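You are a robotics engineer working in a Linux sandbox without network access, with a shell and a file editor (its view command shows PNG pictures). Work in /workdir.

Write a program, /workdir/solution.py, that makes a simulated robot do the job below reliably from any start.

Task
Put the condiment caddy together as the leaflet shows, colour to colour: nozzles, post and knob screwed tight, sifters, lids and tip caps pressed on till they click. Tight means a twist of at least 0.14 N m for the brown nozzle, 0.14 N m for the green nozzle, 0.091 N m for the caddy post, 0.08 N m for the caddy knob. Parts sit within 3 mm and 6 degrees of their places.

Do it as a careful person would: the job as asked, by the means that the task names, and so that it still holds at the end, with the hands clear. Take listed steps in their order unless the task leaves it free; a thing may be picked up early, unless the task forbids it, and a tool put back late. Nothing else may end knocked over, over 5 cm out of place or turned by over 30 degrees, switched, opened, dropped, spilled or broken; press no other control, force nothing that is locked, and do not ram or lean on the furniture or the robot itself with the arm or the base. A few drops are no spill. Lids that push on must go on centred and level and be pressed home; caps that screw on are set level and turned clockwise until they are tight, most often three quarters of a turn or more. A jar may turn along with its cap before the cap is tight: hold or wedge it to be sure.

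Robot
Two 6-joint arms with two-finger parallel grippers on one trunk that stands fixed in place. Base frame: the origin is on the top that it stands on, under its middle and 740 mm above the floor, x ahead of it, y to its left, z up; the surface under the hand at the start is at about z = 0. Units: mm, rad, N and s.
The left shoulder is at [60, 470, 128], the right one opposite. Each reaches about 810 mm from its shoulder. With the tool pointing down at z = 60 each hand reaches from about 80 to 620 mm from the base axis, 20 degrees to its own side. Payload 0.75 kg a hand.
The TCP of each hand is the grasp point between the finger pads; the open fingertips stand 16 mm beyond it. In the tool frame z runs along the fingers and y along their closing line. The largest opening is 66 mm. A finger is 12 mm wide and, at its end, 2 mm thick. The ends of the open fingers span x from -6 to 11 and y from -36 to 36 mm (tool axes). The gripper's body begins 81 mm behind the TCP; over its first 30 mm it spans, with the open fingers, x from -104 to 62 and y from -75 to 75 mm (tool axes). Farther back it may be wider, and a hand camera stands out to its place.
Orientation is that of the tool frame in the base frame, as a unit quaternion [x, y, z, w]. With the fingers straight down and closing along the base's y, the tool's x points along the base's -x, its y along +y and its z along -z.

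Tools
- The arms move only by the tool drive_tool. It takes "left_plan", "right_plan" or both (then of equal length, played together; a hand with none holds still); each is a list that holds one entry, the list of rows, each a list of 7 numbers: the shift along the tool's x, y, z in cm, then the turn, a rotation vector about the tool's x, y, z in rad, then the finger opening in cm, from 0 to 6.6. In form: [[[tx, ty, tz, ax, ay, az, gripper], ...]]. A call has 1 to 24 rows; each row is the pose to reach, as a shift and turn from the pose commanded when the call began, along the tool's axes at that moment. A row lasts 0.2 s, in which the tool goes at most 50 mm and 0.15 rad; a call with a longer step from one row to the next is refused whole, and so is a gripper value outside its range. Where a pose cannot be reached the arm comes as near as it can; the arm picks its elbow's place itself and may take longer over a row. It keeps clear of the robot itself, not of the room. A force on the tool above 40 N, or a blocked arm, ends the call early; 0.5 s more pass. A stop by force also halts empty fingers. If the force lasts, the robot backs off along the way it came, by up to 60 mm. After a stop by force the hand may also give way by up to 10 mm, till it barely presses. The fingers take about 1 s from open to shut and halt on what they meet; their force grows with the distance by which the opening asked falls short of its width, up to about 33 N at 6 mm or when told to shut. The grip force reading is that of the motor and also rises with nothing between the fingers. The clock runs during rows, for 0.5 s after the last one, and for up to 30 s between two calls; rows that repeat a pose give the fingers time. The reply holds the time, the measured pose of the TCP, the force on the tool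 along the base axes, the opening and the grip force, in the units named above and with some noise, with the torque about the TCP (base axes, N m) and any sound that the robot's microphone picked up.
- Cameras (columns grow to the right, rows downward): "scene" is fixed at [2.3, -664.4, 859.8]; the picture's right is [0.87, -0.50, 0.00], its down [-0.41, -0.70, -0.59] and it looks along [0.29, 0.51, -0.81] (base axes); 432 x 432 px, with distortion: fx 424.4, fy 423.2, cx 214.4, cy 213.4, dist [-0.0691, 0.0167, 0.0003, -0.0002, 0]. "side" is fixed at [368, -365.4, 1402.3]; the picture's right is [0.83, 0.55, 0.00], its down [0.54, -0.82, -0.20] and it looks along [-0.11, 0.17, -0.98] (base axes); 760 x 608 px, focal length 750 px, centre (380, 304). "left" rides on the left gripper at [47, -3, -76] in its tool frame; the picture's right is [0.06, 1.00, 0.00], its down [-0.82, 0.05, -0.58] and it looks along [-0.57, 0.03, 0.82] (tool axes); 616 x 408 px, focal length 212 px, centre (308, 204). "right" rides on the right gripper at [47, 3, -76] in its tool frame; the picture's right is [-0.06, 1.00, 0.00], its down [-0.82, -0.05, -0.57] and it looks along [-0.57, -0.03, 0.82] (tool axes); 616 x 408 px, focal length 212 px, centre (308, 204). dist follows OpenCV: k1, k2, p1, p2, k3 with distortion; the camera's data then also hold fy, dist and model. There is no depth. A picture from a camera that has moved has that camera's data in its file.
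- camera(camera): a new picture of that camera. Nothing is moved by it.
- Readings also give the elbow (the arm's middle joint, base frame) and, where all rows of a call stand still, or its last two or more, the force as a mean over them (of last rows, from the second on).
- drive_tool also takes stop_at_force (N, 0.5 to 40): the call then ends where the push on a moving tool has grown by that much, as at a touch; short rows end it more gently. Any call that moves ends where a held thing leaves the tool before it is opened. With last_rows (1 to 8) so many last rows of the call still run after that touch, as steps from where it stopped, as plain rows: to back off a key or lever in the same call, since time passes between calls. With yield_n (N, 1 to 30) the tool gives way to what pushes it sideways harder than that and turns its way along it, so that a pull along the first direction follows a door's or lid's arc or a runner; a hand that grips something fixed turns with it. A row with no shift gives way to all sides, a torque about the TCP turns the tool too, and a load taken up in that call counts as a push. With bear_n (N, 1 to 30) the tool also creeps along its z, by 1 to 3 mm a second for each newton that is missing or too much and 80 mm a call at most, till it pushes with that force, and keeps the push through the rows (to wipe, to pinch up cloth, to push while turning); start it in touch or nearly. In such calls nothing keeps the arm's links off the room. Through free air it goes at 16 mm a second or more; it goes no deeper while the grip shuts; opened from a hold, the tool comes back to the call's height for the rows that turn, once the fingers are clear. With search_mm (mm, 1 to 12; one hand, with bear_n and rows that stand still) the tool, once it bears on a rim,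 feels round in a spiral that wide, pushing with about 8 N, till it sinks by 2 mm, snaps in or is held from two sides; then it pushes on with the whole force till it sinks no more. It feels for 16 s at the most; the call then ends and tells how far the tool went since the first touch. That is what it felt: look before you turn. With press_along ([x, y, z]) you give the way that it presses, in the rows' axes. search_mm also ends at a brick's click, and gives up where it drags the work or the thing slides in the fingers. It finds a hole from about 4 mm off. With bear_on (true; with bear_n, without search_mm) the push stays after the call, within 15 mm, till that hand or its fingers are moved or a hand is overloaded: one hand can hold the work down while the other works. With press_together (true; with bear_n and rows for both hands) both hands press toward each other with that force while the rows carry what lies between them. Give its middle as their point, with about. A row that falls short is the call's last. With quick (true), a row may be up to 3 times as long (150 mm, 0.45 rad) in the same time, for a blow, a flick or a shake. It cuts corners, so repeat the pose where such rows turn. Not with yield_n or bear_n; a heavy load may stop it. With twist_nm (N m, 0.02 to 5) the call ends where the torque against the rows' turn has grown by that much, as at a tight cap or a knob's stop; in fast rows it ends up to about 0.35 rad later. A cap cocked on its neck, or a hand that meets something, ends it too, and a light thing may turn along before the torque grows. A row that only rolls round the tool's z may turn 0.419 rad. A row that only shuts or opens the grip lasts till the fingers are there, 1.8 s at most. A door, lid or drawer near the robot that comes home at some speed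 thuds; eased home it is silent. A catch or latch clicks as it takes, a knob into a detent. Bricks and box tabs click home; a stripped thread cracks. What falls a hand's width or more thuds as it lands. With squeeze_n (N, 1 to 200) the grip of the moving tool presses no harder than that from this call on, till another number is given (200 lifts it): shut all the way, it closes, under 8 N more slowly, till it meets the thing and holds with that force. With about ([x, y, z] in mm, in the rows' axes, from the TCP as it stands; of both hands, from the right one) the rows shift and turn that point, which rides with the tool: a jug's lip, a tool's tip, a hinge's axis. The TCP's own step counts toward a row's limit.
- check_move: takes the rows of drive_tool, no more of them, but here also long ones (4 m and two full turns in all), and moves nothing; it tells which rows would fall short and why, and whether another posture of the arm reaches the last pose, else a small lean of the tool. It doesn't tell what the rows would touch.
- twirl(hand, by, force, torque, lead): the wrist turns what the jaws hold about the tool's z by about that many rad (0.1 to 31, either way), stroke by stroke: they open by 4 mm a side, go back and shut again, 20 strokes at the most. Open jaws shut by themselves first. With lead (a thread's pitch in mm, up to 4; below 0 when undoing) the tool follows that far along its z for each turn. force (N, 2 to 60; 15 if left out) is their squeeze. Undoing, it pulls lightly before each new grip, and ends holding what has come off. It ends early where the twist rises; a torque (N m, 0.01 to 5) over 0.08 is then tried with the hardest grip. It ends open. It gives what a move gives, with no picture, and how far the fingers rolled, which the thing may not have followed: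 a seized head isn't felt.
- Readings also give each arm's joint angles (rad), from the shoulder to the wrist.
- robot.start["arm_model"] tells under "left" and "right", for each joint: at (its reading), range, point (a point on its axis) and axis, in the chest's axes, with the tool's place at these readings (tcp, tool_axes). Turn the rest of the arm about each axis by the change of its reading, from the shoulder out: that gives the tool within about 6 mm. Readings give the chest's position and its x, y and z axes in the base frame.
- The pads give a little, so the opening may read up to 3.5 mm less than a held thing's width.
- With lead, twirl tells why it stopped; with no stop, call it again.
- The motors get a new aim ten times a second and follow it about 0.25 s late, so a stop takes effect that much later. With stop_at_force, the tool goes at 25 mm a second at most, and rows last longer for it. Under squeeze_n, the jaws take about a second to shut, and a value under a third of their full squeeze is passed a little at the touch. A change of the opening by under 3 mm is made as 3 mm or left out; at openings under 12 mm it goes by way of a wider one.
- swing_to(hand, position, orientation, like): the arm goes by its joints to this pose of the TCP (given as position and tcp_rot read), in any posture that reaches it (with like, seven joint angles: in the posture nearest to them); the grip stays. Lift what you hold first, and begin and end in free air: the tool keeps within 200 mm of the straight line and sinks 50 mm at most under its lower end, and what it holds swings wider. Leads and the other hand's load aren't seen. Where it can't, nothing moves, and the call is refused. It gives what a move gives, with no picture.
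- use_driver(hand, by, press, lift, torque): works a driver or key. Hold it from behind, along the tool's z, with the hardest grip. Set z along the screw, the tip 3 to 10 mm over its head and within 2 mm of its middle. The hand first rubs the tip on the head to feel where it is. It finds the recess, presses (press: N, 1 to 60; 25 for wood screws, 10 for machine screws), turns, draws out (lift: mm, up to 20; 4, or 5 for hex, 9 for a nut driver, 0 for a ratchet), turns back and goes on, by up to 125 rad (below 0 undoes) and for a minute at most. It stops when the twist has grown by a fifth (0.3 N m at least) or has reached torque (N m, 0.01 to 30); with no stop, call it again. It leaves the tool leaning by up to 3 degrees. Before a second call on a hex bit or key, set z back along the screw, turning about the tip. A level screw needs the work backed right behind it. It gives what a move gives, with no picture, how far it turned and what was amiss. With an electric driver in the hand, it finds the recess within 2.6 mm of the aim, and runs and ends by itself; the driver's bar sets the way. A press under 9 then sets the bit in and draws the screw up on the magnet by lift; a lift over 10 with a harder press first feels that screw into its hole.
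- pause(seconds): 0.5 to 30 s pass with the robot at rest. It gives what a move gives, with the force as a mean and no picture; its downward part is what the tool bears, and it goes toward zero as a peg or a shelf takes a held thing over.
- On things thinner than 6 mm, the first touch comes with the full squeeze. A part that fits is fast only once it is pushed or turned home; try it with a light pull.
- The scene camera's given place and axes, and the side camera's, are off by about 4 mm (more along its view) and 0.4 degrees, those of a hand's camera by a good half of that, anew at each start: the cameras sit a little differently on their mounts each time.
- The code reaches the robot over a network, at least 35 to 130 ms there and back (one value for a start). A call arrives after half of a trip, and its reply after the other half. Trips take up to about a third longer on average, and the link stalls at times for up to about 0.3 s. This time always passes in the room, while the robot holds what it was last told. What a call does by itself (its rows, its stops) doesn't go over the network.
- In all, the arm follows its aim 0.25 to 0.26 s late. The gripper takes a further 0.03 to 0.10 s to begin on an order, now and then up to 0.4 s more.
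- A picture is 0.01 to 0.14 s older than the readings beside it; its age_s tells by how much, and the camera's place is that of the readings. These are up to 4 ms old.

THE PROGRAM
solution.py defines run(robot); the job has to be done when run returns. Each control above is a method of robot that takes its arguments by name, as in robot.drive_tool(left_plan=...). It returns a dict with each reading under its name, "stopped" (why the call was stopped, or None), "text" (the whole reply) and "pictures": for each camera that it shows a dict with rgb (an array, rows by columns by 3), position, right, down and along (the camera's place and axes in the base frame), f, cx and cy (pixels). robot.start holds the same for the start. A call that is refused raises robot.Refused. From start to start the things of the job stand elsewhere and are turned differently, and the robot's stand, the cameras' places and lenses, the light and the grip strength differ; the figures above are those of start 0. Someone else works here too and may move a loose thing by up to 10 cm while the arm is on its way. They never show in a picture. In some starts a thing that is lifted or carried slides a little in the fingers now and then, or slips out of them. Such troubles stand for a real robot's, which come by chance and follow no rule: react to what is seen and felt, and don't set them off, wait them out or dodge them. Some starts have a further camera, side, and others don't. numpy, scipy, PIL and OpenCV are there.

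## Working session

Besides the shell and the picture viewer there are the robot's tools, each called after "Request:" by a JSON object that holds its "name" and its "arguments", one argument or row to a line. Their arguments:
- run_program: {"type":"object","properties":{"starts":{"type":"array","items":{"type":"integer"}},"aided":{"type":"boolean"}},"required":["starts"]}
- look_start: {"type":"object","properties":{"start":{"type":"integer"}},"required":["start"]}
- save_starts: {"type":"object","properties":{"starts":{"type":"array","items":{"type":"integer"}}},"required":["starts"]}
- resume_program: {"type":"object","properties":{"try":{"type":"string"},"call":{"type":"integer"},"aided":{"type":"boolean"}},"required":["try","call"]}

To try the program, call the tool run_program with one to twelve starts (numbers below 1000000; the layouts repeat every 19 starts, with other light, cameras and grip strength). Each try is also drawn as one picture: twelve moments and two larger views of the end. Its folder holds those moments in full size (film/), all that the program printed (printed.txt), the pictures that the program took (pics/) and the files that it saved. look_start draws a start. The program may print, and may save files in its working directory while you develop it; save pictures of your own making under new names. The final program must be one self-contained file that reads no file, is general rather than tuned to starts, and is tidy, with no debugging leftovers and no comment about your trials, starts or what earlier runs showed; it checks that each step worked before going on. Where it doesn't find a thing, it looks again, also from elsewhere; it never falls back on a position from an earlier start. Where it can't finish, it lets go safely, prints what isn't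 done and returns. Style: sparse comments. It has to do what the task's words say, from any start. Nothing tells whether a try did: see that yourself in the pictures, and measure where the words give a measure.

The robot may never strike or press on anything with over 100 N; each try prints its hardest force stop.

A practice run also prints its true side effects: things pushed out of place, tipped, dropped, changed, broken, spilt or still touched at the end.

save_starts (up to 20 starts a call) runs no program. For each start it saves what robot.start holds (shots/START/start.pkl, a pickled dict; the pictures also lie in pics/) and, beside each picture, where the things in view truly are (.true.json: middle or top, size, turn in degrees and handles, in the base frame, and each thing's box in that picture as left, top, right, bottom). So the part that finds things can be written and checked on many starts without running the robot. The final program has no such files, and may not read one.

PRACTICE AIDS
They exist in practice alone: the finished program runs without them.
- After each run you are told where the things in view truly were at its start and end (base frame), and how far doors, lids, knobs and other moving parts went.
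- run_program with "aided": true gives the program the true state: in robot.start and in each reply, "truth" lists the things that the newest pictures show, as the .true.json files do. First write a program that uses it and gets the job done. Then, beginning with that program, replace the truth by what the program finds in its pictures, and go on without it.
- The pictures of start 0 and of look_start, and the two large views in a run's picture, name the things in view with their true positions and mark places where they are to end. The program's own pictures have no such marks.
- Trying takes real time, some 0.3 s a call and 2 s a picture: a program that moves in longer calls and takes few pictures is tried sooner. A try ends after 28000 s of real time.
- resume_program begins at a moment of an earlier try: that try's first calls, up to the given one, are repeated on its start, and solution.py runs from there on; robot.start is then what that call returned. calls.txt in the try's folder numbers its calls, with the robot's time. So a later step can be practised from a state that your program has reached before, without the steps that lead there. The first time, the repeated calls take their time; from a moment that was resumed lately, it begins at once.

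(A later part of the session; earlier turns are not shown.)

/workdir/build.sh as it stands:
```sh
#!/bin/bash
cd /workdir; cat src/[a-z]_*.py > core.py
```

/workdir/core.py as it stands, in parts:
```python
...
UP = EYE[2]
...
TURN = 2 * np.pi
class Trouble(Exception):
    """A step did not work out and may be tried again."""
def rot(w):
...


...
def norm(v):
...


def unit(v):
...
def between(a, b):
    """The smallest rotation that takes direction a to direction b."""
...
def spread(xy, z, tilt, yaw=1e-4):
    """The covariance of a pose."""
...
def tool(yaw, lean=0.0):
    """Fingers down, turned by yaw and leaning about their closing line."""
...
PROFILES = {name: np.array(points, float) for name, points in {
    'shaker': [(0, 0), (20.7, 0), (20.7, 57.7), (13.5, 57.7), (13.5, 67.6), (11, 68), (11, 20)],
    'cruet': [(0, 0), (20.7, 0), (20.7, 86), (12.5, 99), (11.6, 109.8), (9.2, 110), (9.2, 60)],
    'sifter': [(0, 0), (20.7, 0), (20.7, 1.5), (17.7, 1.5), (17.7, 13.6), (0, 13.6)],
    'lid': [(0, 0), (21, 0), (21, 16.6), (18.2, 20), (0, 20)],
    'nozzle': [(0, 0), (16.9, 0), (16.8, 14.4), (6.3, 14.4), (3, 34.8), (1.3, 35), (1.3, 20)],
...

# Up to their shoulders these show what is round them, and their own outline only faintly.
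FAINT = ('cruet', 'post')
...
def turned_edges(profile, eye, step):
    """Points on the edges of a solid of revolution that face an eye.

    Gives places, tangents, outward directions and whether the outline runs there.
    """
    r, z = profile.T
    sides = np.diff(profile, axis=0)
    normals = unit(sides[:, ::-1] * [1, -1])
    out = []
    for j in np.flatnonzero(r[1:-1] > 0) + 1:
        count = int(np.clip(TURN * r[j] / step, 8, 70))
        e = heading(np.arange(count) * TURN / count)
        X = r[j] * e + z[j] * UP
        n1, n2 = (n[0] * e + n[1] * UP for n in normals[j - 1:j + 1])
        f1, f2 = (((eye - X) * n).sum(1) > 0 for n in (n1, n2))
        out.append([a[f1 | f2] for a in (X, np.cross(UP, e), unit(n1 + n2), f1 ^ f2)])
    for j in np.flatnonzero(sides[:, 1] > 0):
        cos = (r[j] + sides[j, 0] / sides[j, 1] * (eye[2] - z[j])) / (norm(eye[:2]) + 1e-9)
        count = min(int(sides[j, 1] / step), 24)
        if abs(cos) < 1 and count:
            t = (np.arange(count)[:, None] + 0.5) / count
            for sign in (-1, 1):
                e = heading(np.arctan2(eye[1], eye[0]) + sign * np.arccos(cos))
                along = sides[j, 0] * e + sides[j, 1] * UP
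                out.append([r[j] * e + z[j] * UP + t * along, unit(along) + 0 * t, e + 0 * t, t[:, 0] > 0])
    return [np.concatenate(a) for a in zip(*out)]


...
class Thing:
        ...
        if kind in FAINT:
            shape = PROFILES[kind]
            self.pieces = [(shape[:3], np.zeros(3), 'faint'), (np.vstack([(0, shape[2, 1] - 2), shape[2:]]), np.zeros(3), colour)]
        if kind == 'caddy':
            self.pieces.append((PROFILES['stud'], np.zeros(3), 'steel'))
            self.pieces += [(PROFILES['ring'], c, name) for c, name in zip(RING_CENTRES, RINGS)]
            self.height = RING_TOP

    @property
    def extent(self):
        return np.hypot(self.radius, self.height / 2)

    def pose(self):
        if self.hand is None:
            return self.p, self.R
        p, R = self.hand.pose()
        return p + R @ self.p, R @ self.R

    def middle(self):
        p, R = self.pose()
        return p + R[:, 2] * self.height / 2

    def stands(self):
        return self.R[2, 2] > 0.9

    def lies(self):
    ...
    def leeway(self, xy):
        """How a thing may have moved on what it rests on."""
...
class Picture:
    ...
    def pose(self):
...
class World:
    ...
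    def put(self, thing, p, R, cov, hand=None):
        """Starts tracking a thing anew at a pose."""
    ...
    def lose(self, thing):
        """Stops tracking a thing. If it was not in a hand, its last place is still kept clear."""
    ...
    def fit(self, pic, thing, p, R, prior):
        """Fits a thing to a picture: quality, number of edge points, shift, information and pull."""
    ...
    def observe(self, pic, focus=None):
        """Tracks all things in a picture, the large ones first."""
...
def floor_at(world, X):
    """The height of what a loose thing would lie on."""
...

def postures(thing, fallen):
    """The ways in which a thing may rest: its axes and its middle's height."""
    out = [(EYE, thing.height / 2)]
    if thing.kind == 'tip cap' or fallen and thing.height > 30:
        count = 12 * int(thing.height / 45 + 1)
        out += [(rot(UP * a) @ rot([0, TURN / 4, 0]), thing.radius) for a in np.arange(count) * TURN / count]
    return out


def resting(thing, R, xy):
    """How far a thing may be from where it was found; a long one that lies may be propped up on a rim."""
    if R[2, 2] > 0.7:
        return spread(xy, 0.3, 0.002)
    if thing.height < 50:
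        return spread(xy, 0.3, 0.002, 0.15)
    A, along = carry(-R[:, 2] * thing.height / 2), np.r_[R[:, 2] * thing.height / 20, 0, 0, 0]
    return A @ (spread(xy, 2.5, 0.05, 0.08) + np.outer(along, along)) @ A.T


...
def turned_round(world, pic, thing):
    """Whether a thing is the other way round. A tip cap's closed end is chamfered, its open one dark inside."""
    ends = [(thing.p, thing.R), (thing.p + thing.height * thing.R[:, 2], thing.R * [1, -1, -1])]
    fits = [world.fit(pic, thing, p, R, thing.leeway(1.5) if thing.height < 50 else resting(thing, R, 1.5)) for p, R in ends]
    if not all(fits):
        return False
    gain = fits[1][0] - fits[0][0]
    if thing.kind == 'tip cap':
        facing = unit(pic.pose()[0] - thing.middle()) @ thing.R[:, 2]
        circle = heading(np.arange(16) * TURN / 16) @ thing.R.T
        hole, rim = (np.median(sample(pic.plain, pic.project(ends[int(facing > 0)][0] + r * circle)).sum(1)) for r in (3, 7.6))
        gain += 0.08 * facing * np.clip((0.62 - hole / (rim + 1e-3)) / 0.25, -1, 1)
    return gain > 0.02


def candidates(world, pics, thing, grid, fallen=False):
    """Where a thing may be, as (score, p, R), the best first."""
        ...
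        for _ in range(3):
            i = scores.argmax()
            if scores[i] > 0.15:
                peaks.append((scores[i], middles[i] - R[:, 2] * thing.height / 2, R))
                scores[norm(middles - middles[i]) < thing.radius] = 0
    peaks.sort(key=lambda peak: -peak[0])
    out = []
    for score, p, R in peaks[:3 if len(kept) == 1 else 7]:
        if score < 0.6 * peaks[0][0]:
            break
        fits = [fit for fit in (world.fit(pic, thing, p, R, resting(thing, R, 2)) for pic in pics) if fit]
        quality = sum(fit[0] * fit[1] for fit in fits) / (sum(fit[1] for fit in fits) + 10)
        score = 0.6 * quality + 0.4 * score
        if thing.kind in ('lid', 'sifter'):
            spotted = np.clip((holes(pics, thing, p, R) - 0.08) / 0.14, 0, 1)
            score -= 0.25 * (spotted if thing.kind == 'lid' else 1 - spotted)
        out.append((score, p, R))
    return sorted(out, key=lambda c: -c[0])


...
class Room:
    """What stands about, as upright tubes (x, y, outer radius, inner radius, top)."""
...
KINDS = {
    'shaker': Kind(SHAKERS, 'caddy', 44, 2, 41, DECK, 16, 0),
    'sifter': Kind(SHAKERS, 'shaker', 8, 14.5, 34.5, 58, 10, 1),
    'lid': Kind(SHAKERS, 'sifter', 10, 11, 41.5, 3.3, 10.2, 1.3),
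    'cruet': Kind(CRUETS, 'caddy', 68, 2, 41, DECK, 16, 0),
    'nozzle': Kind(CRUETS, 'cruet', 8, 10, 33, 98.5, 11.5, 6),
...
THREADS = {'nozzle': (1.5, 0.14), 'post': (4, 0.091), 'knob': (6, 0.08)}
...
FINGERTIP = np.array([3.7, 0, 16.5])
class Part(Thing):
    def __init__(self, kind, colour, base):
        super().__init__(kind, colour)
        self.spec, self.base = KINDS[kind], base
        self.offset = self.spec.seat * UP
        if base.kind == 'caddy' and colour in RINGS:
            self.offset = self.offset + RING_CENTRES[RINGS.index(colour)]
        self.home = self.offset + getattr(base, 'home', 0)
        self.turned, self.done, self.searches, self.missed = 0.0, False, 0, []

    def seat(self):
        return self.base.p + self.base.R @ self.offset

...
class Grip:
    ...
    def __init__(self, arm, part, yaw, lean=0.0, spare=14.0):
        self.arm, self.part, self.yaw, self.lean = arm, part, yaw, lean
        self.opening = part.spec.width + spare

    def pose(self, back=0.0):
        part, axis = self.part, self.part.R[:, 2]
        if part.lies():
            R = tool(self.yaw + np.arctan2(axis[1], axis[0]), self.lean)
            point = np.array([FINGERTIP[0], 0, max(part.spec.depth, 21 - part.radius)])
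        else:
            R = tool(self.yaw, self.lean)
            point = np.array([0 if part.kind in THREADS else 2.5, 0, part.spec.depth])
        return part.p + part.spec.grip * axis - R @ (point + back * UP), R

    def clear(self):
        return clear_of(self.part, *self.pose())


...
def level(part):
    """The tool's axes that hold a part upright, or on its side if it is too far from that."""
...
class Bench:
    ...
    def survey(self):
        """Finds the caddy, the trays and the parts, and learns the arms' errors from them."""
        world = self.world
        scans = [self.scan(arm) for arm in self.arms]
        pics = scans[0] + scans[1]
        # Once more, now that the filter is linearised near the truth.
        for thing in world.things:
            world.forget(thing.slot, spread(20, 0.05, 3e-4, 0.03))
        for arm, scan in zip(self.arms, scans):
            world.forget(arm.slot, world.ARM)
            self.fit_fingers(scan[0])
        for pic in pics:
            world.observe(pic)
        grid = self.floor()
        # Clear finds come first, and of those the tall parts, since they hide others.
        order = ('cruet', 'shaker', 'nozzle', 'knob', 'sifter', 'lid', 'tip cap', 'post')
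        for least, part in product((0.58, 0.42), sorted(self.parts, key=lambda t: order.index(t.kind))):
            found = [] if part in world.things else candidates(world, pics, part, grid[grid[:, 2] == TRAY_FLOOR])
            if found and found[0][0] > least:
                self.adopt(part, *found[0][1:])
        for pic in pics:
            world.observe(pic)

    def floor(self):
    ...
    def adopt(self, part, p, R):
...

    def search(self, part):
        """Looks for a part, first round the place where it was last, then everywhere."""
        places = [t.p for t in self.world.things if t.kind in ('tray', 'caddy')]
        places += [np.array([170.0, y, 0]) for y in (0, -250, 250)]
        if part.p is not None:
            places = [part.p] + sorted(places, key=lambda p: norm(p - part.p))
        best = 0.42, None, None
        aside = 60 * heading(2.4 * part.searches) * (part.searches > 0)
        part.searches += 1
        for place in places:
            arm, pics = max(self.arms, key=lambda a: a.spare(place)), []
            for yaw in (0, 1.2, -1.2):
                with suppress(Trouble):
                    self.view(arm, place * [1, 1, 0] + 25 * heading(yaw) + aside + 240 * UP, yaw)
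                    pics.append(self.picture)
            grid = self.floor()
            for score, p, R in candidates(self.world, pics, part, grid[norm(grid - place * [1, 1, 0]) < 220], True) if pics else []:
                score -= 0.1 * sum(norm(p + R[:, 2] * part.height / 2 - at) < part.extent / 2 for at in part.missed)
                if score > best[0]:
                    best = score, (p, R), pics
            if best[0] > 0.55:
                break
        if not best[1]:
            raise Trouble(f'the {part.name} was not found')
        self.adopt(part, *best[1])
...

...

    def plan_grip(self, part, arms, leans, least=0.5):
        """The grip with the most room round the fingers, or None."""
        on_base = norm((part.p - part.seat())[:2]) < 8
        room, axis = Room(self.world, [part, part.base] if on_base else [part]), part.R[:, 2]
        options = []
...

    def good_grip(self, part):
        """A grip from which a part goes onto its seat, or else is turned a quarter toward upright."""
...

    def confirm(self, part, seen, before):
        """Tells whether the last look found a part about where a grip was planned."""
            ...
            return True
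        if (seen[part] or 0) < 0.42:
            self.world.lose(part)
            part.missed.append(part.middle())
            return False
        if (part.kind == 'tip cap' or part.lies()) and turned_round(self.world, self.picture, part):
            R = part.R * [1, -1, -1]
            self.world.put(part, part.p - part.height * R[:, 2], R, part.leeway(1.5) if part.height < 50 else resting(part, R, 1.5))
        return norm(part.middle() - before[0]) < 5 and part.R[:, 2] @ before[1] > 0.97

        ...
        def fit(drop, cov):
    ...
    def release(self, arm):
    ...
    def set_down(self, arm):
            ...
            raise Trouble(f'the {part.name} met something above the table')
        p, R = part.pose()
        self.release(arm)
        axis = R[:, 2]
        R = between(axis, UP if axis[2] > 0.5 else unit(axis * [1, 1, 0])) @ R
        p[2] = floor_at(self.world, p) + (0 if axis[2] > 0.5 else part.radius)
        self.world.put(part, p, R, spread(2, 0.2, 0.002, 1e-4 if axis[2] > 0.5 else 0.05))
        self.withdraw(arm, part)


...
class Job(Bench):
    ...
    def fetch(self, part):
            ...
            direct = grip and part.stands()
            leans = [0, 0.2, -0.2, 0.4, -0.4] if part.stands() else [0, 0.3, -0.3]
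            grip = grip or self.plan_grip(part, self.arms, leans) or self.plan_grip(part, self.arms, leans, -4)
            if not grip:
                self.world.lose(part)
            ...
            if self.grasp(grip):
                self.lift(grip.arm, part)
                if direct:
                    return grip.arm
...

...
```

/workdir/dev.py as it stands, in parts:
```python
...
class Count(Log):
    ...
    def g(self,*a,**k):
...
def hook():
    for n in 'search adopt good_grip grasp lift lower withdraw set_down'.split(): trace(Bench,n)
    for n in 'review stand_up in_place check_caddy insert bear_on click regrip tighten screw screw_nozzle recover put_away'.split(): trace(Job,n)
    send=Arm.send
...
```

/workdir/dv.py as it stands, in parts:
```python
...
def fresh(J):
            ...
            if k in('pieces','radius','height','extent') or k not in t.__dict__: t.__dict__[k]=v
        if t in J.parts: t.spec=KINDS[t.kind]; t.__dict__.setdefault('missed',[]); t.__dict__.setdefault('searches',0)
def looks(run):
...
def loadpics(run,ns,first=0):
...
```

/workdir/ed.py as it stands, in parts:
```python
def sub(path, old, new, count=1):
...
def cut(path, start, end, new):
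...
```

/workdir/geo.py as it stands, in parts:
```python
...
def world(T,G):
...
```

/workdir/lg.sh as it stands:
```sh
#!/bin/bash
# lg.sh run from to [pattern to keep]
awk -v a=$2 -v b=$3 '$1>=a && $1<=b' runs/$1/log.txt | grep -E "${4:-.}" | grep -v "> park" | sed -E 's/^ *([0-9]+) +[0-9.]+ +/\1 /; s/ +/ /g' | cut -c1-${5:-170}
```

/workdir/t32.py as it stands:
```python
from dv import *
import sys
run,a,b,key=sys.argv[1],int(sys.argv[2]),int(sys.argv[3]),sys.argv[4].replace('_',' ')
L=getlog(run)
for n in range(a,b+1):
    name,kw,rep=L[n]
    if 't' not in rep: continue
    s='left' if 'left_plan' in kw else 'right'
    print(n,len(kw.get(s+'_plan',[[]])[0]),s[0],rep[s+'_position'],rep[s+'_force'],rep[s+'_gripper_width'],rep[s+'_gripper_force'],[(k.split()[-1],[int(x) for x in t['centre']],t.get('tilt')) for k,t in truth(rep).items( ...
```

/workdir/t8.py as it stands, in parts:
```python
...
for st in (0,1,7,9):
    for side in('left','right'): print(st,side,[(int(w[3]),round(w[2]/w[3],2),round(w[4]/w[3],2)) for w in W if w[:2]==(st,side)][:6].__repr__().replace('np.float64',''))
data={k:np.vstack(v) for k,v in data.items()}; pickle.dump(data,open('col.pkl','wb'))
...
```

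```bash
cd /workdir; ./lg.sh 032_start32 30 330 '>|TROUBLE|= g' 130 | grep -v "lower\|withdraw" | head -60; ./lg.sh 032_start31 95 140 '>|TROUBLE|= g' 130 | head -20
```

```text
30 in hand post 0.71 [ 0.2 -0. 119.5] -> [ -0.5 -0.4 119.6] axis [-0.3 0. ] -> [-0.1 0.2]
35 > recover
36 > put_away right
38 > search post
45 > adopt post [ 111.5 -121. 7.5] ..
45 > good_grip post
45 > grasp Grip(right,post,yaw 0.00,lean 0.00,open 28)
47 = grasp False
47 > search post
95 > adopt post [356.8 479.2 7.5] ..
95 > good_grip post
95 = good_grip Grip(left,post,yaw 3.14,lean 0.79,open 28)
95 > grasp Grip(left,post,yaw 3.14,lean 0.79,open 28)
97 = grasp False
97 > search post
103 > adopt post [377.8 539.3 7.5] ..
103 > good_grip post
103 = good_grip Grip(left,post,yaw 3.14,lean 0.79,open 28)
103 > grasp Grip(left,post,yaw 3.14,lean 0.79,open 28)
105 = grasp False
105 > good_grip post
105 = good_grip Grip(left,post,yaw 0.00,lean -0.79,open 28)
105 > grasp Grip(left,post,yaw 0.00,lean -0.79,open 28)
107 = grasp False
107 > search post
119 > adopt post [265.9 345.2 7.5] ..
119 > good_grip post
119 = good_grip Grip(left,post,yaw 3.14,lean 0.79,open 28)
119 > grasp Grip(left,post,yaw 3.14,lean 0.79,open 28)
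121 = grasp False
121 > search post
164 > adopt post [ 111.5 -118. 7.5] ..
164 > good_grip post
164 > grasp Grip(right,post,yaw 0.00,lean 0.00,open 28)
166 = grasp False
166 > good_grip post
166 = good_grip Grip(right,post,yaw 3.14,lean 0.79,open 28)
166 > grasp Grip(right,post,yaw 3.14,lean 0.79,open 28)
168 = grasp False
168 > good_grip post
168 > grasp Grip(right,post,yaw 0.00,lean 0.00,open 28)
170 = grasp False
170 > search post
216 > adopt post [359.8 479.2 7.5] ..
216 > good_grip post
216 = good_grip Grip(left,post,yaw 3.14,lean 0.79,open 28)
216 > grasp Grip(left,post,yaw 3.14,lean 0.79,open 28)
219 = grasp False
219 > search post
262 > adopt post [ 60.5 -124. 7.5] ..
262 > good_grip post
262 > grasp Grip(right,post,yaw 0.00,lean 0.00,open 28)
264 = grasp False
264 > recover
267 > good_grip post
267 > grasp Grip(right,post,yaw 3.14,lean 0.00,open 28)
269 = grasp False
269 > search post
316 > adopt post [ 332.5 -118. 7.5] ..
316 > good_grip post
100 = grasp True
100 > lift right green nozzle
102 in hand green nozzle 0.79 [ 0.3 -0. 17.4] -> [ 0.2 -0. 17.4] axis [-0.1 0. ] -> [-0.1 -0. ]
106 > recover
107 > put_away right
109 > search green nozzle
116 > adopt green nozzle [299.5 2. 20.9] ..
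116 > good_grip green nozzle
116 > recover
119 > search green nozzle
125 > adopt green nozzle [299.5 2. 20.9] ..
125 > good_grip green nozzle
125 > recover
128 > search green nozzle
134 > adopt green nozzle [299.5 2. 20.9] ..
134 > good_grip green nozzle
134 > recover
137 > review
140 > in_place right green cruet 
```

```bash
cd /workdir && python3 mont.py v/a.png 2 0.62 runs/032_start32/ov/00{40,47}.jpg runs/032_start31/ov/0116.jpg runs/032_start33/ov/$(ls runs/032_start33/ov | awk -F. '$1>136' | head -3 | tail -1); ./lg.sh 032_start32 44 48 . 250;  ./lg.sh 032_start32 164 171 . 200
```

```text
44 r 21 [ 114.5 -143.3 239.5] tilt [0.1 0.2] q6 2.66 F [0.2 3.5 1.3] T 0.02 w 66.1 
45 LOOK {'caddy': 0.74, 'grey sifter': 0.83, 'grey lid': 0.9, 'red lid': 0.83, 'green nozzle': 0.83, 'green tip cap': 0.83, 'grey shaker': 0.68, 'blue sifter': 0.84, 'red sifter': 0.8, 'brown cruet': 0.68, 'brown tip cap': 0.88, 'yellow shaker': 0.67
45 > adopt post [ 111.5 -121. 7.5] ..
45 > good_grip post
45 > grasp Grip(right,post,yaw 0.00,lean 0.00,open 28)
46 r 11 [ 235.3 -124.7 72.9] tilt [ 0. -0.] q6 1.15 F [-1.6 -2.3 0.2] T -0.03 w 28.1 
47 LOOK {'caddy': 0.76, 'red lid': 0.91, 'post': 0.41}
47 = grasp False
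47 > search post
48 r 7 [ 91.4 -83. 240.3] tilt [-0.1 -0.2] q6 1.54 F [-0.2 -2.7 -2. ] T 0.03 w 28.1 
164 LOOK {'green nozzle': 0.85, 'blue sifter': 0.93, 'grey shaker': 0.73, 'red sifter': 0.89, 'brown cruet': 0.64, 'brown tip cap': 0.87, 'yellow shaker': 0.68}
164 > adopt post [ 111.5 -118. 7.5] ..
164 > good_grip post
164 > grasp Grip(right,post,yaw 0.00,lean 0.00,open 28)
165 r 11 [ 234.2 -122.4 71.4] tilt [-0.1 0.2] q6 1.15 F [-1.3 -3.1 -0.3] T -0.04 w 28.1 
166 LOOK {'caddy': 0.76, 'red lid': 0.92, 'post': 0.58}
166 = grasp False
166 > good_grip post
166 = good_grip Grip(right,post,yaw 3.14,lean 0.79,open 28)
166 > grasp Grip(right,post,yaw 3.14,lean 0.79,open 28)
167 r 4 [ 153.7 -119.6 68.4] tilt [-0.2 -0.2] q6 1.36 F [ 1.4 4.1 -0.1] T 0.02 w 28.1 
168 LOOK {'caddy': 0.75, 'post': 0.44}
168 = grasp False
168 > good_grip post
168 > grasp Grip(right,post,yaw 0.00,lean 0.00,open 28)
169 r 4 [ 235.6 -120.4 71.7] tilt [ 0.1 -0.2] q6 1.16 F [-2.1 -2.9 -0.5] T -0.05 w 28.1 
170 LOOK {'caddy': 0.77, 'red lid': 0.93, 'post': 0.39}
170 = grasp False
170 > search post
171 r 6 [ 187.8 -151. 239.7] tilt [0.2 0. ] q6 1.25 F [ 0.4 -0.3 -2.4] T 0.03 w 28.1 [ WARN:0@0.010] global loadsave.cpp:275 findDecoder imread_('runs/032_start32/ov/0040.jpg'): can't open/read file: check file path/integrity
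Traceback (most recent call last):
  File "/workdir/mont.py", line 14, in <module>
    mont(sys.argv[4:],out,cols,scale,[a.split('/')[-1] for a in sys.argv[4:]])
    ~~~~^^^^^^^^^^^^^^^^^^^^^^^^^^^^^^^^^^^^^^^^^^^^^^^^^^^^^^^^^^^^^^^^^^^^^^
  File "/workdir/mont.py", line 4, in mont
    ims=[cv2.resize(np.ascontiguousarray(m),None,fx=scale,fy=scale,interpolation=cv2.INTER_CUBIC if scale>1 else cv2.INTER_AREA) for m in ims]
         ~~~~~~~~~~^^^^^^^^^^^^^^^^^^^^^^^^^^^^^^^^^^^^^^^^^^^^^^^^^^^^^^^^^^^^^^^^^^^^^^^^^^^^^^^^^^^^^^^^^^^^^^^^^^^^^^^^^^^^^
cv2.error: OpenCV(4.12.0) :-1: error: (-5:Bad argument) in function 'resize'
> Overload resolution failed:
>  - src data type = object is not supported
>  - Expected Ptr<cv::UMat> for argument 'src'
```

View /workdir/v/a.png

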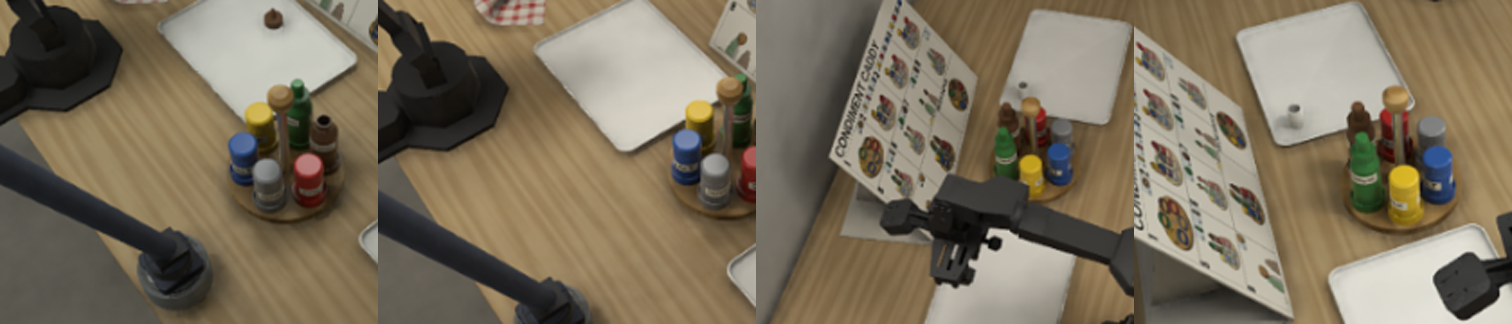

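```bash
cd /workdir && python3 mont.py v/a.png 2 0.62 runs/032_start32/ov/00{41,47}.jpg runs/032_start32/ov/016{6,8}.jpg runs/032_start31/ov/0116.jpg runs/032_start33/ov/$(ls runs/032_start33/ov | awk -F. '$1>136' | head -3 | tail -1)
```

```text
(no output)
```

View /workdir/v/a.png

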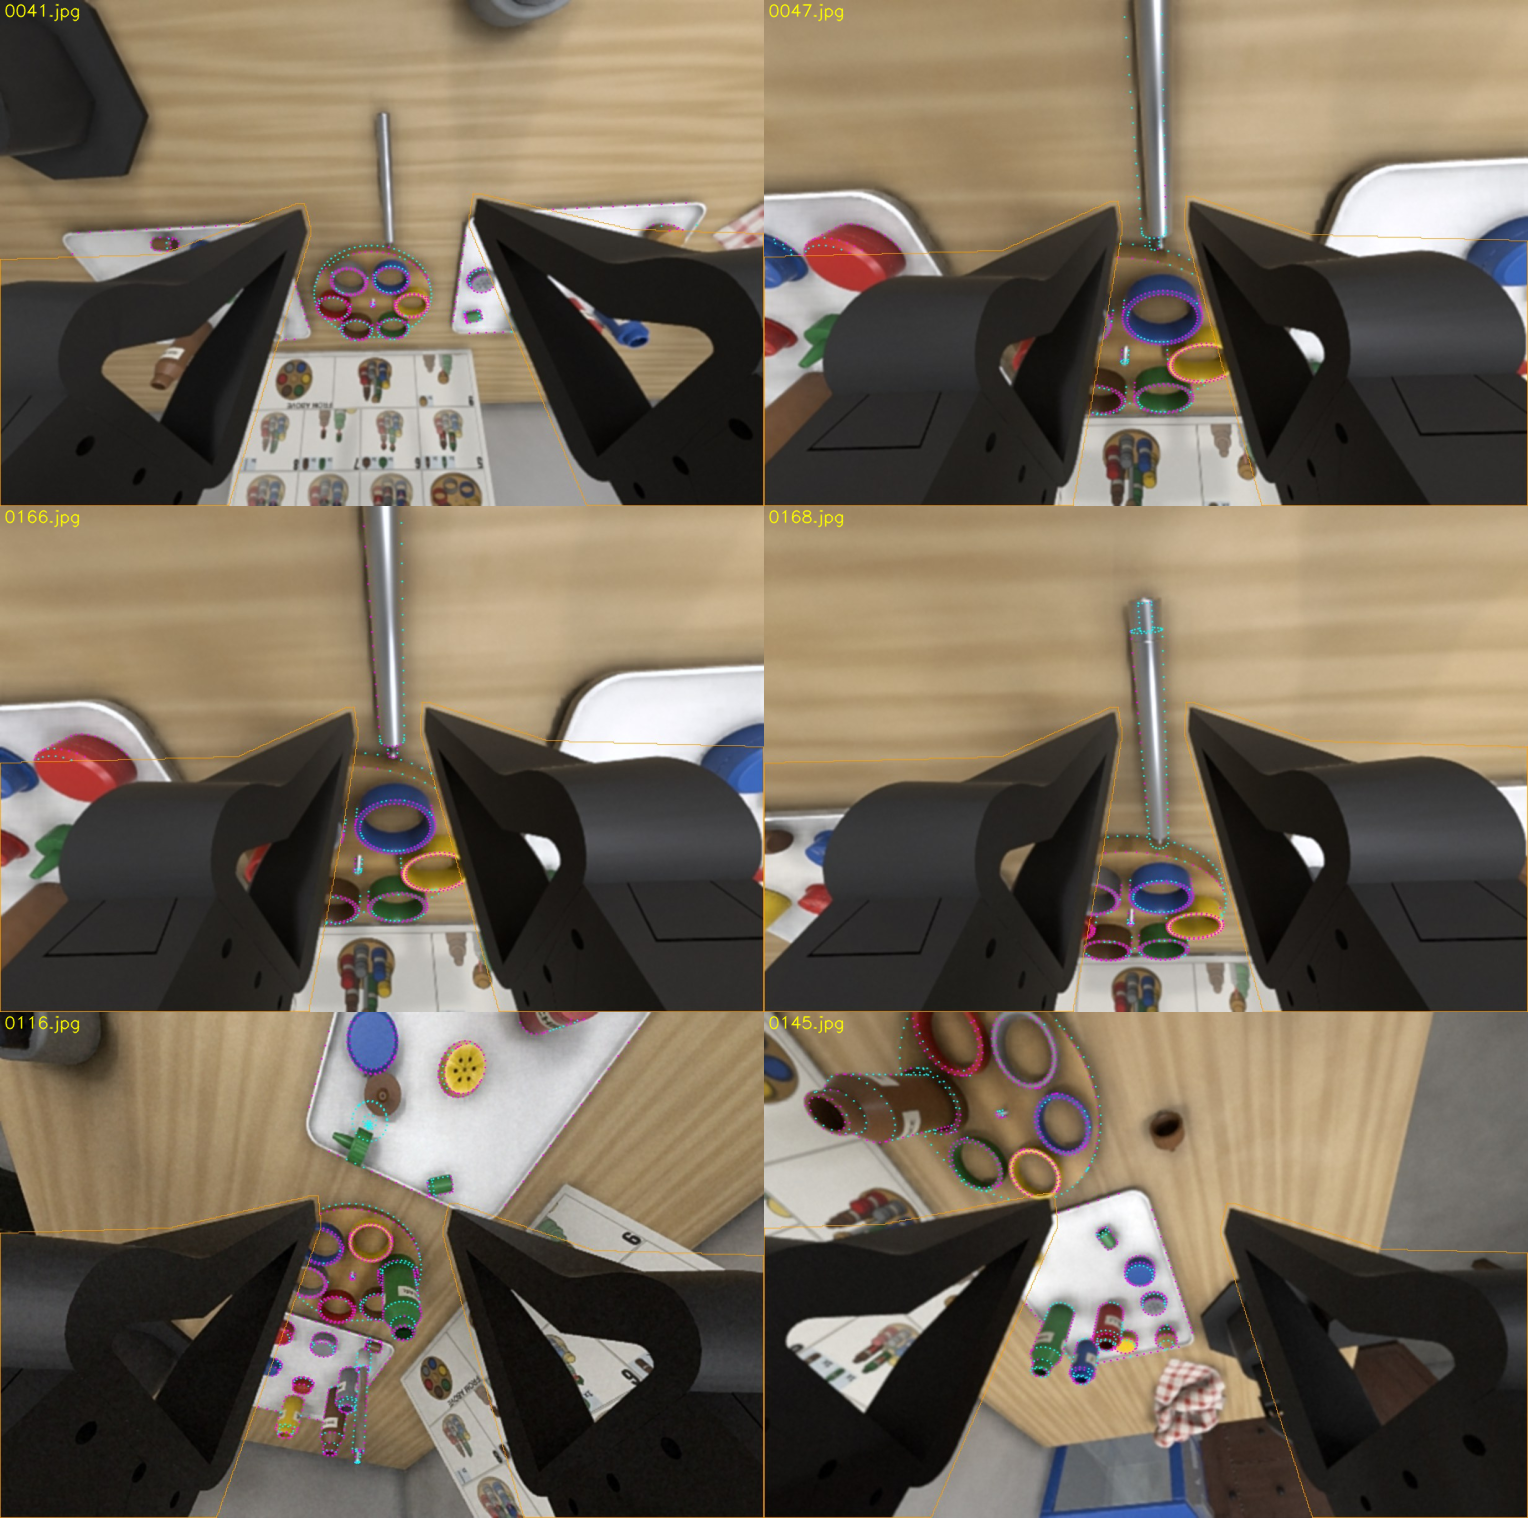

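```bash
cd /workdir && n=$(grep -n "install knob" runs/032_start32/log.txt | head -1 | awk '{print $2}'); echo $n; ./lg.sh 032_start32 630 690 '>|TROUBLE|= g|in hand' 150 | grep -v "lower\|withdraw" | head -24;  ./lg.sh 031_start49 812 832 '.' 170 | grep -v LOOK | head -24; python3 t32.py 031_start49 816 824 "green tip cap" | cut -c1-200
```

```text
581
635 > good_grip knob
635 = good_grip Grip(right,knob,yaw 0.00,lean 0.00,open 48.5)
635 > grasp Grip(right,knob,yaw 0.00,lean 0.00,open 48.5)
641 = grasp True
641 > lift right knob
643 in hand knob 0.68 [ 0.4 -0. 23.3] -> [ 0.5 -0. 23.2] axis [0. 0.] -> [ 0.1 -0. ]
643 > insert right knob
643 TROUBLE the seat of the knob is out of reach
643 > recover
644 > put_away right
645 > set_down right
645 > good_grip knob
645 = good_grip Grip(right,knob,yaw 0.00,lean 0.00,open 48.5)
659 > good_grip knob
659 = good_grip Grip(right,knob,yaw 0.00,lean 0.00,open 48.5)
659 > grasp Grip(right,knob,yaw 0.00,lean 0.00,open 48.5)
666 = grasp True
666 > lift right knob
668 in hand knob 0.68 [-0.3 -0. 24.7] -> [-0.2 -0. 24.5] axis [-0.1 0. ] -> [-0.1 -0. ]
668 > insert right knob
668 TROUBLE the seat of the knob is out of reach
668 > recover
669 > put_away right
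670 > set_down right
812 l 4 [168.4 30.1 22.2] tilt [-0.2 0.1] q6 -1.38 F [-0.3 -0.8 1.4] T -0.01 w 31.5 stops so far: 1, the hardest at 40 N
813 l 1 [168.8 30.4 20.5] tilt [-0.2 -0. ] q6 -1.38 F [ 1.2 -1.7 2.1] T 0.04 w 31.5 stops so far: 1, the hardest at 40 N
814 l 1 [168.6 29.6 20.5] tilt [-0.2 -0.1] q6 -1.38 F [-0.9 3.1 0.4] T 0.03 w 31.5 stops so far: 1, the hardest at 40 N
815 l 2 [168.7 27.1 21. ] tilt [-0. -0.6] q6 -1.38 F [-0.3 1.8 0.4] T 0.04 w 17.4 stops so far: 1, the hardest at 40 N
815 = grasp True
815 > lift left green tip cap
816 l 3 [168.9 26.5 44.7] tilt [ 0. -0.8] q6 -1.38 F [-0.3 0.4 -1.9] T 0.06 w 17.4 stops so far: 1, the hardest at 40 N
817 in hand green tip cap 0.9 [ 3. 0. 21.] -> [ 3.2 0. 21. ] axis [ 0. -0.] -> [ 0. -0.]
817 > insert left green tip cap
818 l 16 [168.3 25.7 147.8] tilt [ 0. -0.9] q6 -1.38 F [ 0.7 0.3 -1.5] T 0.04 w 0.0 stops so far: 1, the hardest at 40 N stopped in row 5 (left hand): the held thing left
818 TROUBLE the left arm was stopped: stopped in row 5 (left hand): the held thing left the tool; the commanded pose is now the measured one
818 > recover
819 l 2 [168.1 25.7 148. ] tilt [-0.1 -0.9] q6 -1.38 F [-0.3 -0.2 -0.3] T -0.02 w 0.0 stops so far: 1, the hardest at 40 N
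819 > put_away left
820 l 2 [167.9 25.7 148. ] tilt [-0.2 -0.9] q6 -1.38 F [-0. 0. -0.2] T 0.02 w 9.9 stops so far: 1, the hardest at 40 N
821 l 7 [168.1 27.5 206.8] tilt [ 0.1 -0.6] q6 -1.38 F [ 0.3 0.3 -1.1] T -0.04 w 9.9 stops so far: 1, the hardest at 40 N
821 === install green tip cap
821 > search green tip cap
822 l 3 [190.4 24.6 237.9] tilt [-0.2 0.1] q6 -1.35 F [-1.4 4.8 -3.2] T 0.06 w 9.9 stops so far: 1, the hardest at 40 N
824 l 11 [172.8 49.9 240.8] tilt [ 0. -0.2] q6 -2.56 F [ 2.7 -4.8 1.8] T -0.04 w 9.9 stops so far: 1, the hardest at 40 N
826 l 21 [174.8 1. 239.6] tilt [0.2 0.3] q6 -0.19 F [-1.9 6.6 -3.2] T 0.03 w 9.9 stops so far: 1, the hardest at 40 N
827 > adopt green tip cap [204.2 147.8 9.2] ..
827 > good_grip green tip cap
827 = good_grip Grip(left,green tip cap,yaw 3.14,lean 0.79,open 31.5)
816 3 l [168.6, 21.1, 44.7] [-0.3, 0.4, -1.9] 17.4 32.8 []
818 16 l [166.9, 20.3, 147.9] [0.7, 0.3, -1.5] 0.0 23.0 []
819 2 l [166.7, 20.3, 148.1] [0.0, 0.3, -0.3] 0.0 22.3 []
820 2 l [166.5, 20.3, 148.2] [-0.2, 1.2, -0.4] 9.9 0.1 []
821 7 l [166.5, 22.2, 206.9] [0.3, 0.3, -1.1] 9.9 0.0 []
822 3 l [189.1, 19.3, 238.0] [-1.4, 4.8, -3.2] 9.9 0.1 []
824 11 l [171.0, 44.6, 241.0] [2.7, -4.8, 1.8] 9.9 0.1 []
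```

```bash
cd /workdir && ./lg.sh 032_start32 581 636 '>|TROUBLE|= g|in hand' 150 | grep -v "lower\|withdraw" | head -24; ls runs/032_start32/ov | awk -F. '$1>574 && $1<600' | tr '\n' ' '
```

```text
581 > search knob
587 > adopt knob [316.4 197. 21.8] ..
587 > good_grip knob
587 = good_grip Grip(left,knob,yaw 3.14,lean 0.79,open 48.5)
587 > grasp Grip(left,knob,yaw 3.14,lean 0.79,open 48.5)
597 = grasp True
597 > lift left knob
599 in hand knob 0.79 [-11.1 -0. 17.8] -> [-10.7 0.1 16. ] axis [40.6 0. ] -> [38.4 -0. ]
599 > set_down left
599 > good_grip knob
599 = good_grip Grip(right,knob,yaw 0.00,lean 0.00,open 48.5)
610 RECAPTURED knob 0.8135561016884604 [165.3 -60.4 0. ] -> [157.7 -64.6 0. ]
610 > good_grip knob
610 = good_grip Grip(right,knob,yaw 0.00,lean 0.00,open 48.5)
610 > grasp Grip(right,knob,yaw 0.00,lean 0.00,open 48.5)
617 = grasp True
617 > lift right knob
619 in hand knob 0.68 [-0.7 0. 23.4] -> [-0.3 -0. 23.3] axis [-0.1 -0. ] -> [-0. -0.]
619 > insert right knob
619 TROUBLE the seat of the knob is out of reach
619 > recover
620 > put_away right
621 > set_down right
621 > good_grip knob
0578.jpg 0583.jpg 0585.jpg 0587.jpg 0589.jpg 0592.jpg 0599.jpg 
```

```bash
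cd /workdir && export OMP_NUM_THREADS=1 && python3 - <<'E'
from ed import *
sub('a',"# Up to their shoulders these","""# The tilts, in degrees, at which a thing may come to lie; all others lie level.
TILTS = {'sifter': (104,), 'nozzle': (90, 124), 'knob': (90, 64)}

# Up to their shoulders these""")
cut('d',"def postures(","def resting(",'''def posture(thing, tilt, yaw):
    """A thing's axes and its middle's height when it rests at a tilt."""
    (r, z), tilt = PROFILES[thing.kind].T, np.radians(tilt)
    return rot(UP * yaw) @ rot([0, tilt, 0]), (r * np.sin(tilt) - (z - thing.height / 2) * np.cos(tilt)).max()


def postures(thing, fallen):
    count = 12 * int(thing.height / 45 + 1) if fallen or thing.kind == 'tip cap' else 0
    lying = product(TILTS.get(thing.kind, [90]), np.linspace(0, TURN, count, endpoint=False))
    return [posture(thing, *angles) for angles in [(0, 0), *lying]]


def flipped(thing, p, R):
    return p + thing.height * R[:, 2], R * [1, -1, -1]


''')
sub('d',"""    if R[2, 2] > 0.7:
        return spread(xy, 0.3, 0.002)
    if thing.height < 50:
        return spread(xy, 0.3, 0.002, 0.15)
""","""    if abs(R[2, 2]) > 0.7:
        return spread(xy, 0.3, 0.002)
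    if thing.kind == 'tip cap':
        return spread(xy, 0.3, 0.002, 0.15)
""")
sub('d',"A @ (spread(xy, 2.5, 0.05, 0.08) + np.outer(along, along)) @ A.T","A @ (spread(xy, 1.5, 0.05, 0.04 + 4 / thing.height) + np.outer(along, along)) @ A.T")
sub('d',"a long one that lies may be propped up on a rim","one that lies may be propped up on a rim")
sub('d',"""    ends = [(thing.p, thing.R), (thing.p + thing.height * thing.R[:, 2], thing.R * [1, -1, -1])]
    fits = [world.fit(pic, thing, p, R, thing.leeway(1.5) if thing.height < 50 else resting(thing, R, 1.5)) for p, R in ends]
""","""    ends = [(thing.p, thing.R), flipped(thing, thing.p, thing.R)]
    fits = [world.fit(pic, thing, *end, thing.leeway(1.5)) for end in ends]
""")
sub('d',"""    out = []
    for score, p, R in peaks[:3 if len(kept) == 1 else 7]:
""","""    out, peaks = [], peaks[:3 if len(kept) == 1 else 7]
    if thing.kind == 'post':
        peaks = peaks[:5] + [(score, *flipped(thing, p, R)) for score, p, R in peaks[:3] if R[2, 2] < 0.7]
    for score, p, R in peaks:
""")
sub('d',"""        if score < 0.6 * peaks[0][0]:
            break
""","""        if score < 0.6 * peaks[0][0]:
            continue
""")
sub('d',"        if thing.kind in ('lid', 'sifter'):\n","        if thing.kind in ('lid', 'sifter') and R[2, 2] > 0.7:\n")
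sub('f',"""        if (seen[part] or 0) < 0.42:
""","""        if (seen[part] or 0) < (0.3 if part.kind == 'post' and part.lies() else 0.42):
""")
sub('f',"""        if (part.kind == 'tip cap' or part.lies()) and turned_round(self.world, self.picture, part):
            R = part.R * [1, -1, -1]
            self.world.put(part, part.p - part.height * R[:, 2], R, part.leeway(1.5) if part.height < 50 else resting(part, R, 1.5))
""","""        if part.kind == 'tip cap' and turned_round(self.world, self.picture, part):
            self.world.put(part, *flipped(part, part.p, part.R), part.leeway(1.5))
""")
sub('f',"""            world.lose(part)
            raise Trouble(f'the fingers did not close""","""            world.lose(part)
            part.missed.append(part.middle())
            raise Trouble(f'the fingers did not close""")
sub('f',"""        self.spec, self.base = KINDS[kind], base
""","""        self.base = base
""")
sub('f',"""    def seat(self):
""","""    @property
    def spec(self):
        if self.kind == 'sifter' and self.R[2, 2] * (-1 if self.hand else 1) < 0.75:
            # Unless it is upright, the fingers meet its flange.
            return KINDS['sifter']._replace(grip=1, depth=11, width=40.5)
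        return KINDS[self.kind]

    def seat(self):
""")
cut('f',"        part, axis = self.part, self.part.R[:, 2]\n","    def clear(self):",'''        part, axis = self.part, self.part.R[:, 2]
        R = tool(self.yaw + np.arctan2(axis[1], axis[0]) * part.lies(), self.lean)
        if part.stands():
            point = np.array([0 if part.kind in THREADS else 2.5, 0, part.spec.depth])
        else:
            height = part.radius if part.lies() else part.height - part.spec.grip
            point = np.array([FINGERTIP[0], 0, max(part.spec.depth, 21 - height, 11 * self.shy)])
        return part.p + part.spec.grip * axis - R @ (point + back * UP), R

''')
sub('f',"        self.opening = part.spec.width + spare\n","        self.opening, self.shy = part.spec.width + spare, spare < 10\n")
sub('f',"""        p, R = part.pose()
        self.release(arm)
        axis = R[:, 2]
        R = between(axis, UP if axis[2] > 0.5 else unit(axis * [1, 1, 0])) @ R
        p[2] = floor_at(self.world, p) + (0 if axis[2] > 0.5 else part.radius)
        self.world.put(part, p, R, spread(2, 0.2, 0.002, 1e-4 if axis[2] > 0.5 else 0.05))
""","""        middle, axis = part.middle(), part.pose()[1][:, 2]
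        self.release(arm)
        R, lift = posture(part, 0 if axis[2] > 0.5 else TILTS.get(part.kind, [90])[0], np.arctan2(axis[1], axis[0]))
        middle[2] = floor_at(self.world, middle) + lift
        self.world.put(part, middle - R[:, 2] * part.height / 2, R, spread(2, 0.2, 0.002, 1e-4 if axis[2] > 0.5 else 0.05))
""")
sub('f',"""    def plan_grip(self, part, arms, leans, least=0.5):""","""    def plan_grip(self, part, arms, leans, least=0.5, without=None):""")
sub('f',"Room(self.world, [part, part.base] if on_base else [part]), part.R[:, 2]","Room(self.world, [part, part.base if on_base else without]), part.R[:, 2]")
sub('f',"""    def confirm(self""",'''    def any_grip(self, part, least=0.5, without=None):
        leans = [0, 0.2, -0.2, 0.4, -0.4] if part.stands() else [0, 0.3, -0.3, TURN / 8, -TURN / 8]
        return self.plan_grip(part, self.arms, leans, least, without)

    def clearing_grip(self, part):
        """A grip on a loose neighbour that keeps the fingers from a part."""
        for other in self.loose_near(part.middle(), part.extent + 45):
            if other is not part and self.any_grip(part, without=other) and (grip := self.any_grip(other)):
                return grip
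        return None

    def confirm(self''')
sub('f',"""    def search(self, part):""",'''    def loose_near(self, place, distance):
        loose = [t for t in self.parts if t in self.world.things and not t.support and not t.hand]
        return [t for t in loose if norm((t.middle() - place)[:2]) < distance + t.extent]

    def refind(self, pics, place, grid):
        """Finds the loose parts anew that the pictures of a place do not show where they were."""
        seen = [self.world.observe(pic) for pic in pics]
        for part in self.loose_near(place, 130):
            marks = [marks[part] for marks in seen if marks[part] is not None]
            if len(marks) > 1 and max(marks) < 0.35:
                self.world.lose(part)
                found = candidates(self.world, pics, part, grid, True)
                if found and found[0][0] > 0.52:
                    self.adopt(part, *found[0][1:])

    def search(self, part):''')
sub('f',"""            grid = self.floor()
            for score, p, R in candidates(self.world, pics, part, grid[norm(grid - place * [1, 1, 0]) < 220], True) if pics else []:
""","""            grid = floor[norm(floor - place * [1, 1, 0]) < 220]
            self.refind(pics, place, grid)
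            for score, p, R in candidates(self.world, pics, part, grid, True) if pics and len(grid) else []:
""")
sub('f',"        best = 0.42, None, None\n","        best, floor = (0.42, None, None), self.floor()\n")
sub('g',"""            leans = [0, 0.2, -0.2, 0.4, -0.4] if part.stands() else [0, 0.3, -0.3]
            grip = grip or self.plan_grip(part, self.arms, leans) or self.plan_grip(part, self.arms, leans, -4)
""","""            grip = grip or self.any_grip(part) or self.clearing_grip(part) or self.any_grip(part, -4)
""")
sub('g',"                self.lift(grip.arm, part)\n","                self.lift(grip.arm, grip.part)\n")
E
./build.sh; sed -i "s/if t in J.parts: t.spec=KINDS\[t.kind\];/if t in J.parts: t.__dict__.pop('spec',0);/" dv.py; sed -i 's/search adopt good_grip/search adopt clearing_grip good_grip/' dev.py; python3 --version
cat > t45.py <<'E'
from dv import *
for run,ns,name in (('032_start31',(112,114,116),'green nozzle'),('032_start33',(141,143,145),'brown nozzle'),('032_start32',(583,585,587),'knob'),('032_start32',(41,43,45),'post'),('030_start13',(39,41,43),'post')):
    t=time.time(); J,pics=loadpics(run,ns); b=[t for t in J.parts if t.name==name][0]; g=J.floor(); c0=b.p*[1,1,0]; g=g[norm(g-c0)<220]
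    old={t:t.p for t in J.parts}; J.refind(pics,b.p,g); print([(t.name,t.p.round(),t in J.world.things) for t in J.parts if norm(t.p-old[t])>4 or (t not in J.world.things and t is not b)])
    c=candidates(J.world,pics,b,g,True); print(run,ns,round(time.time()-t))
    for s,p,R in c[:4]: print('    ',round(s,2),(p+R[:,2]*b.height/2).round(),R[:,2].round(2))
    J.adopt(b,*c[0][1:]); print([J.world.observe(pic)[b] for pic in pics], b.middle(), b.R[:,2])
    for gr in (J.good_grip(b),J.any_grip(b),J.clearing_grip(b)): print('   ',gr and (gr.part.name,gr.arm.side,gr.yaw,gr.lean,gr.opening))
E
python3 t45.py | sed 's/np.float64//g'
```

```text
Python 3.13.15
[('brown nozzle', array([294.,  50.,   4.]), True)]
032_start31 (112, 114, 116) 3
     0.82 [279.   2.  21.] [-1.  0.  0.]
     0.49 [276.  -1.  16.] [-0.83  0.   -0.56]
     0.41 [288.  -1.  21.] [ 0.5  -0.87  0.  ]
     0.39 [288.  -4.  16.] [ 0.41 -0.72 -0.56]
[(0.9029845146175668), (0.9039735672560575), (0.9161922718094785)] [280.48   1.05  21.26] [-1. -0. -0.]
    ('green nozzle', 'left', 3.141592653589793, 0.7853981633974483, 47)
    ('green nozzle', 'left', 3.141592653589793, 0, 47)
    ('blue lid', 'left', (-0.5235987755982988), 0, 55.5)Traceback (most recent call last):
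  File "/workdir/t45.py", line 3, in <module>
    t=time.time(); J,pics=loadpics(run,ns); b=[t for t in J.parts if t.name==name][0]; g=J.floor(); c0=b.p*[1,1,0]; g=g[norm(g-c0)<220]
                          ~~~~~~~~^^^^^^^^
  File "/workdir/dv.py", line 56, in loadpics
    K=pickle.load(open(f'runs/{run}/ck/{n:04d} look.ck','rb')); e=L[n-first]; side=e[1]['camera']; arm=J.arms[side=='right']; a=K.arms[side=='right']
                  ~~~~^^^^^^^^^^^^^^^^^^^^^^^^^^^^^^^^^^^^^^^
FileNotFoundError: [Errno 2] No such file or directory: 'runs/032_start33/ck/0141 look.ck'
```

```bash
cd /workdir && export OMP_NUM_THREADS=1 && ./lg.sh 032_start33 130 150 '> search|LOOK' 40; sed -i 's/(141,143,145)/(143,145,147)/; s/(.032_start31.,(112,114,116),.green nozzle.),//' t45.py; python3 t45.py | sed 's/np.float64//g'
```

```text
131 LOOK {'caddy': 0.6, 'yellow sifter':
137 LOOK {'caddy': 0.21, 'red lid': 0.57
140 > search brown nozzle
143 LOOK {'caddy': 0.72, 'yellow sifter'
145 LOOK {'caddy': 0.75, 'brown cruet': 
147 LOOK {'caddy': 0.77, 'grey lid': 0.5
149 LOOK {'caddy': 0.68, 'brown cruet': 
149 > search brown nozzle
[]
032_start33 (143, 145, 147) 2
     0.77 [138. 146.  12.] [ 0.    0.83 -0.56]
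     0.62 [138. 140.  18.] [0. 0. 1.]
     0.54 [144. 143.  12.] [ 0.72  0.41 -0.56]
     0.54 [132. 143.  12.] [-0.72  0.41 -0.56]
[(0.7889981158820087), (0.8073338854294733), (0.846896767934616)] [137.75 146.11  11.57] [-0.03  0.82 -0.58]
    ('brown nozzle', 'left', 0, -0.7853981633974483, 47)
    ('brown nozzle', 'left', 0, -0.7853981633974483, 47)
    None
[('post', array([378., 520.,  10.]), False)]
032_start32 (583, 585, 587) 7
     0.78 [300. 197.  21.] [-0.9   0.    0.44]
     0.65 [300. 197.  21.] [0.78 0.45 0.44]
     0.65 [300. 197.  21.] [-0.78  0.45  0.44]
     0.64 [300. 197.  22.] [-1.  0.  0.]
[(0.8094196870154424), (0.8408985171282076), (0.837359030392477)] [299.39 198.19  22.14] [-0.92  0.04  0.38]
    ('knob', 'left', 3.141592653589793, 0.7853981633974483, 42.5)
    ('knob', 'left', 3.141592653589793, 0, 42.5)
    ('yellow lid', 'left', (0.5235987755982988), 0, 55.5)
[]
032_start32 (41, 43, 45) 12
     0.64 [ 195. -121.    8.] [1. 0. 0.]
     0.61 [ 186. -121.    8.] [ 1. -0. -0.]
     0.6 [ 195. -121.    8.] [-1. -0. -0.]
     0.59 [ 186. -118.    8.] [1. 0. 0.]
[(0.6508608863591414), (0.6045323691088346), (0.541364238076756)] [ 195.88 -124.81    7.23] [1.   0.   0.01]
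    None
    ('post', 'right', 0, 0, 28)
    None
[]
030_start13 (39, 41, 43) 14
     0.58 [147. -13.   8.] [-0.13 -0.99 -0.  ]
     0.58 [147. -10.   8.] [-0.26 -0.97 -0.  ]
     0.51 [147. -10.   8.] [0.26 0.97 0.  ]
     0.51 [147. -13.   8.] [0.13 0.99 0.  ]
[(0.617034948682876), None, (0.6009423000402658)] [148.36 -19.08   7.63] [-0.21 -0.98  0.  ]
    None
    ('post', 'left', 3.141592653589793, 0, 28)
    None
```

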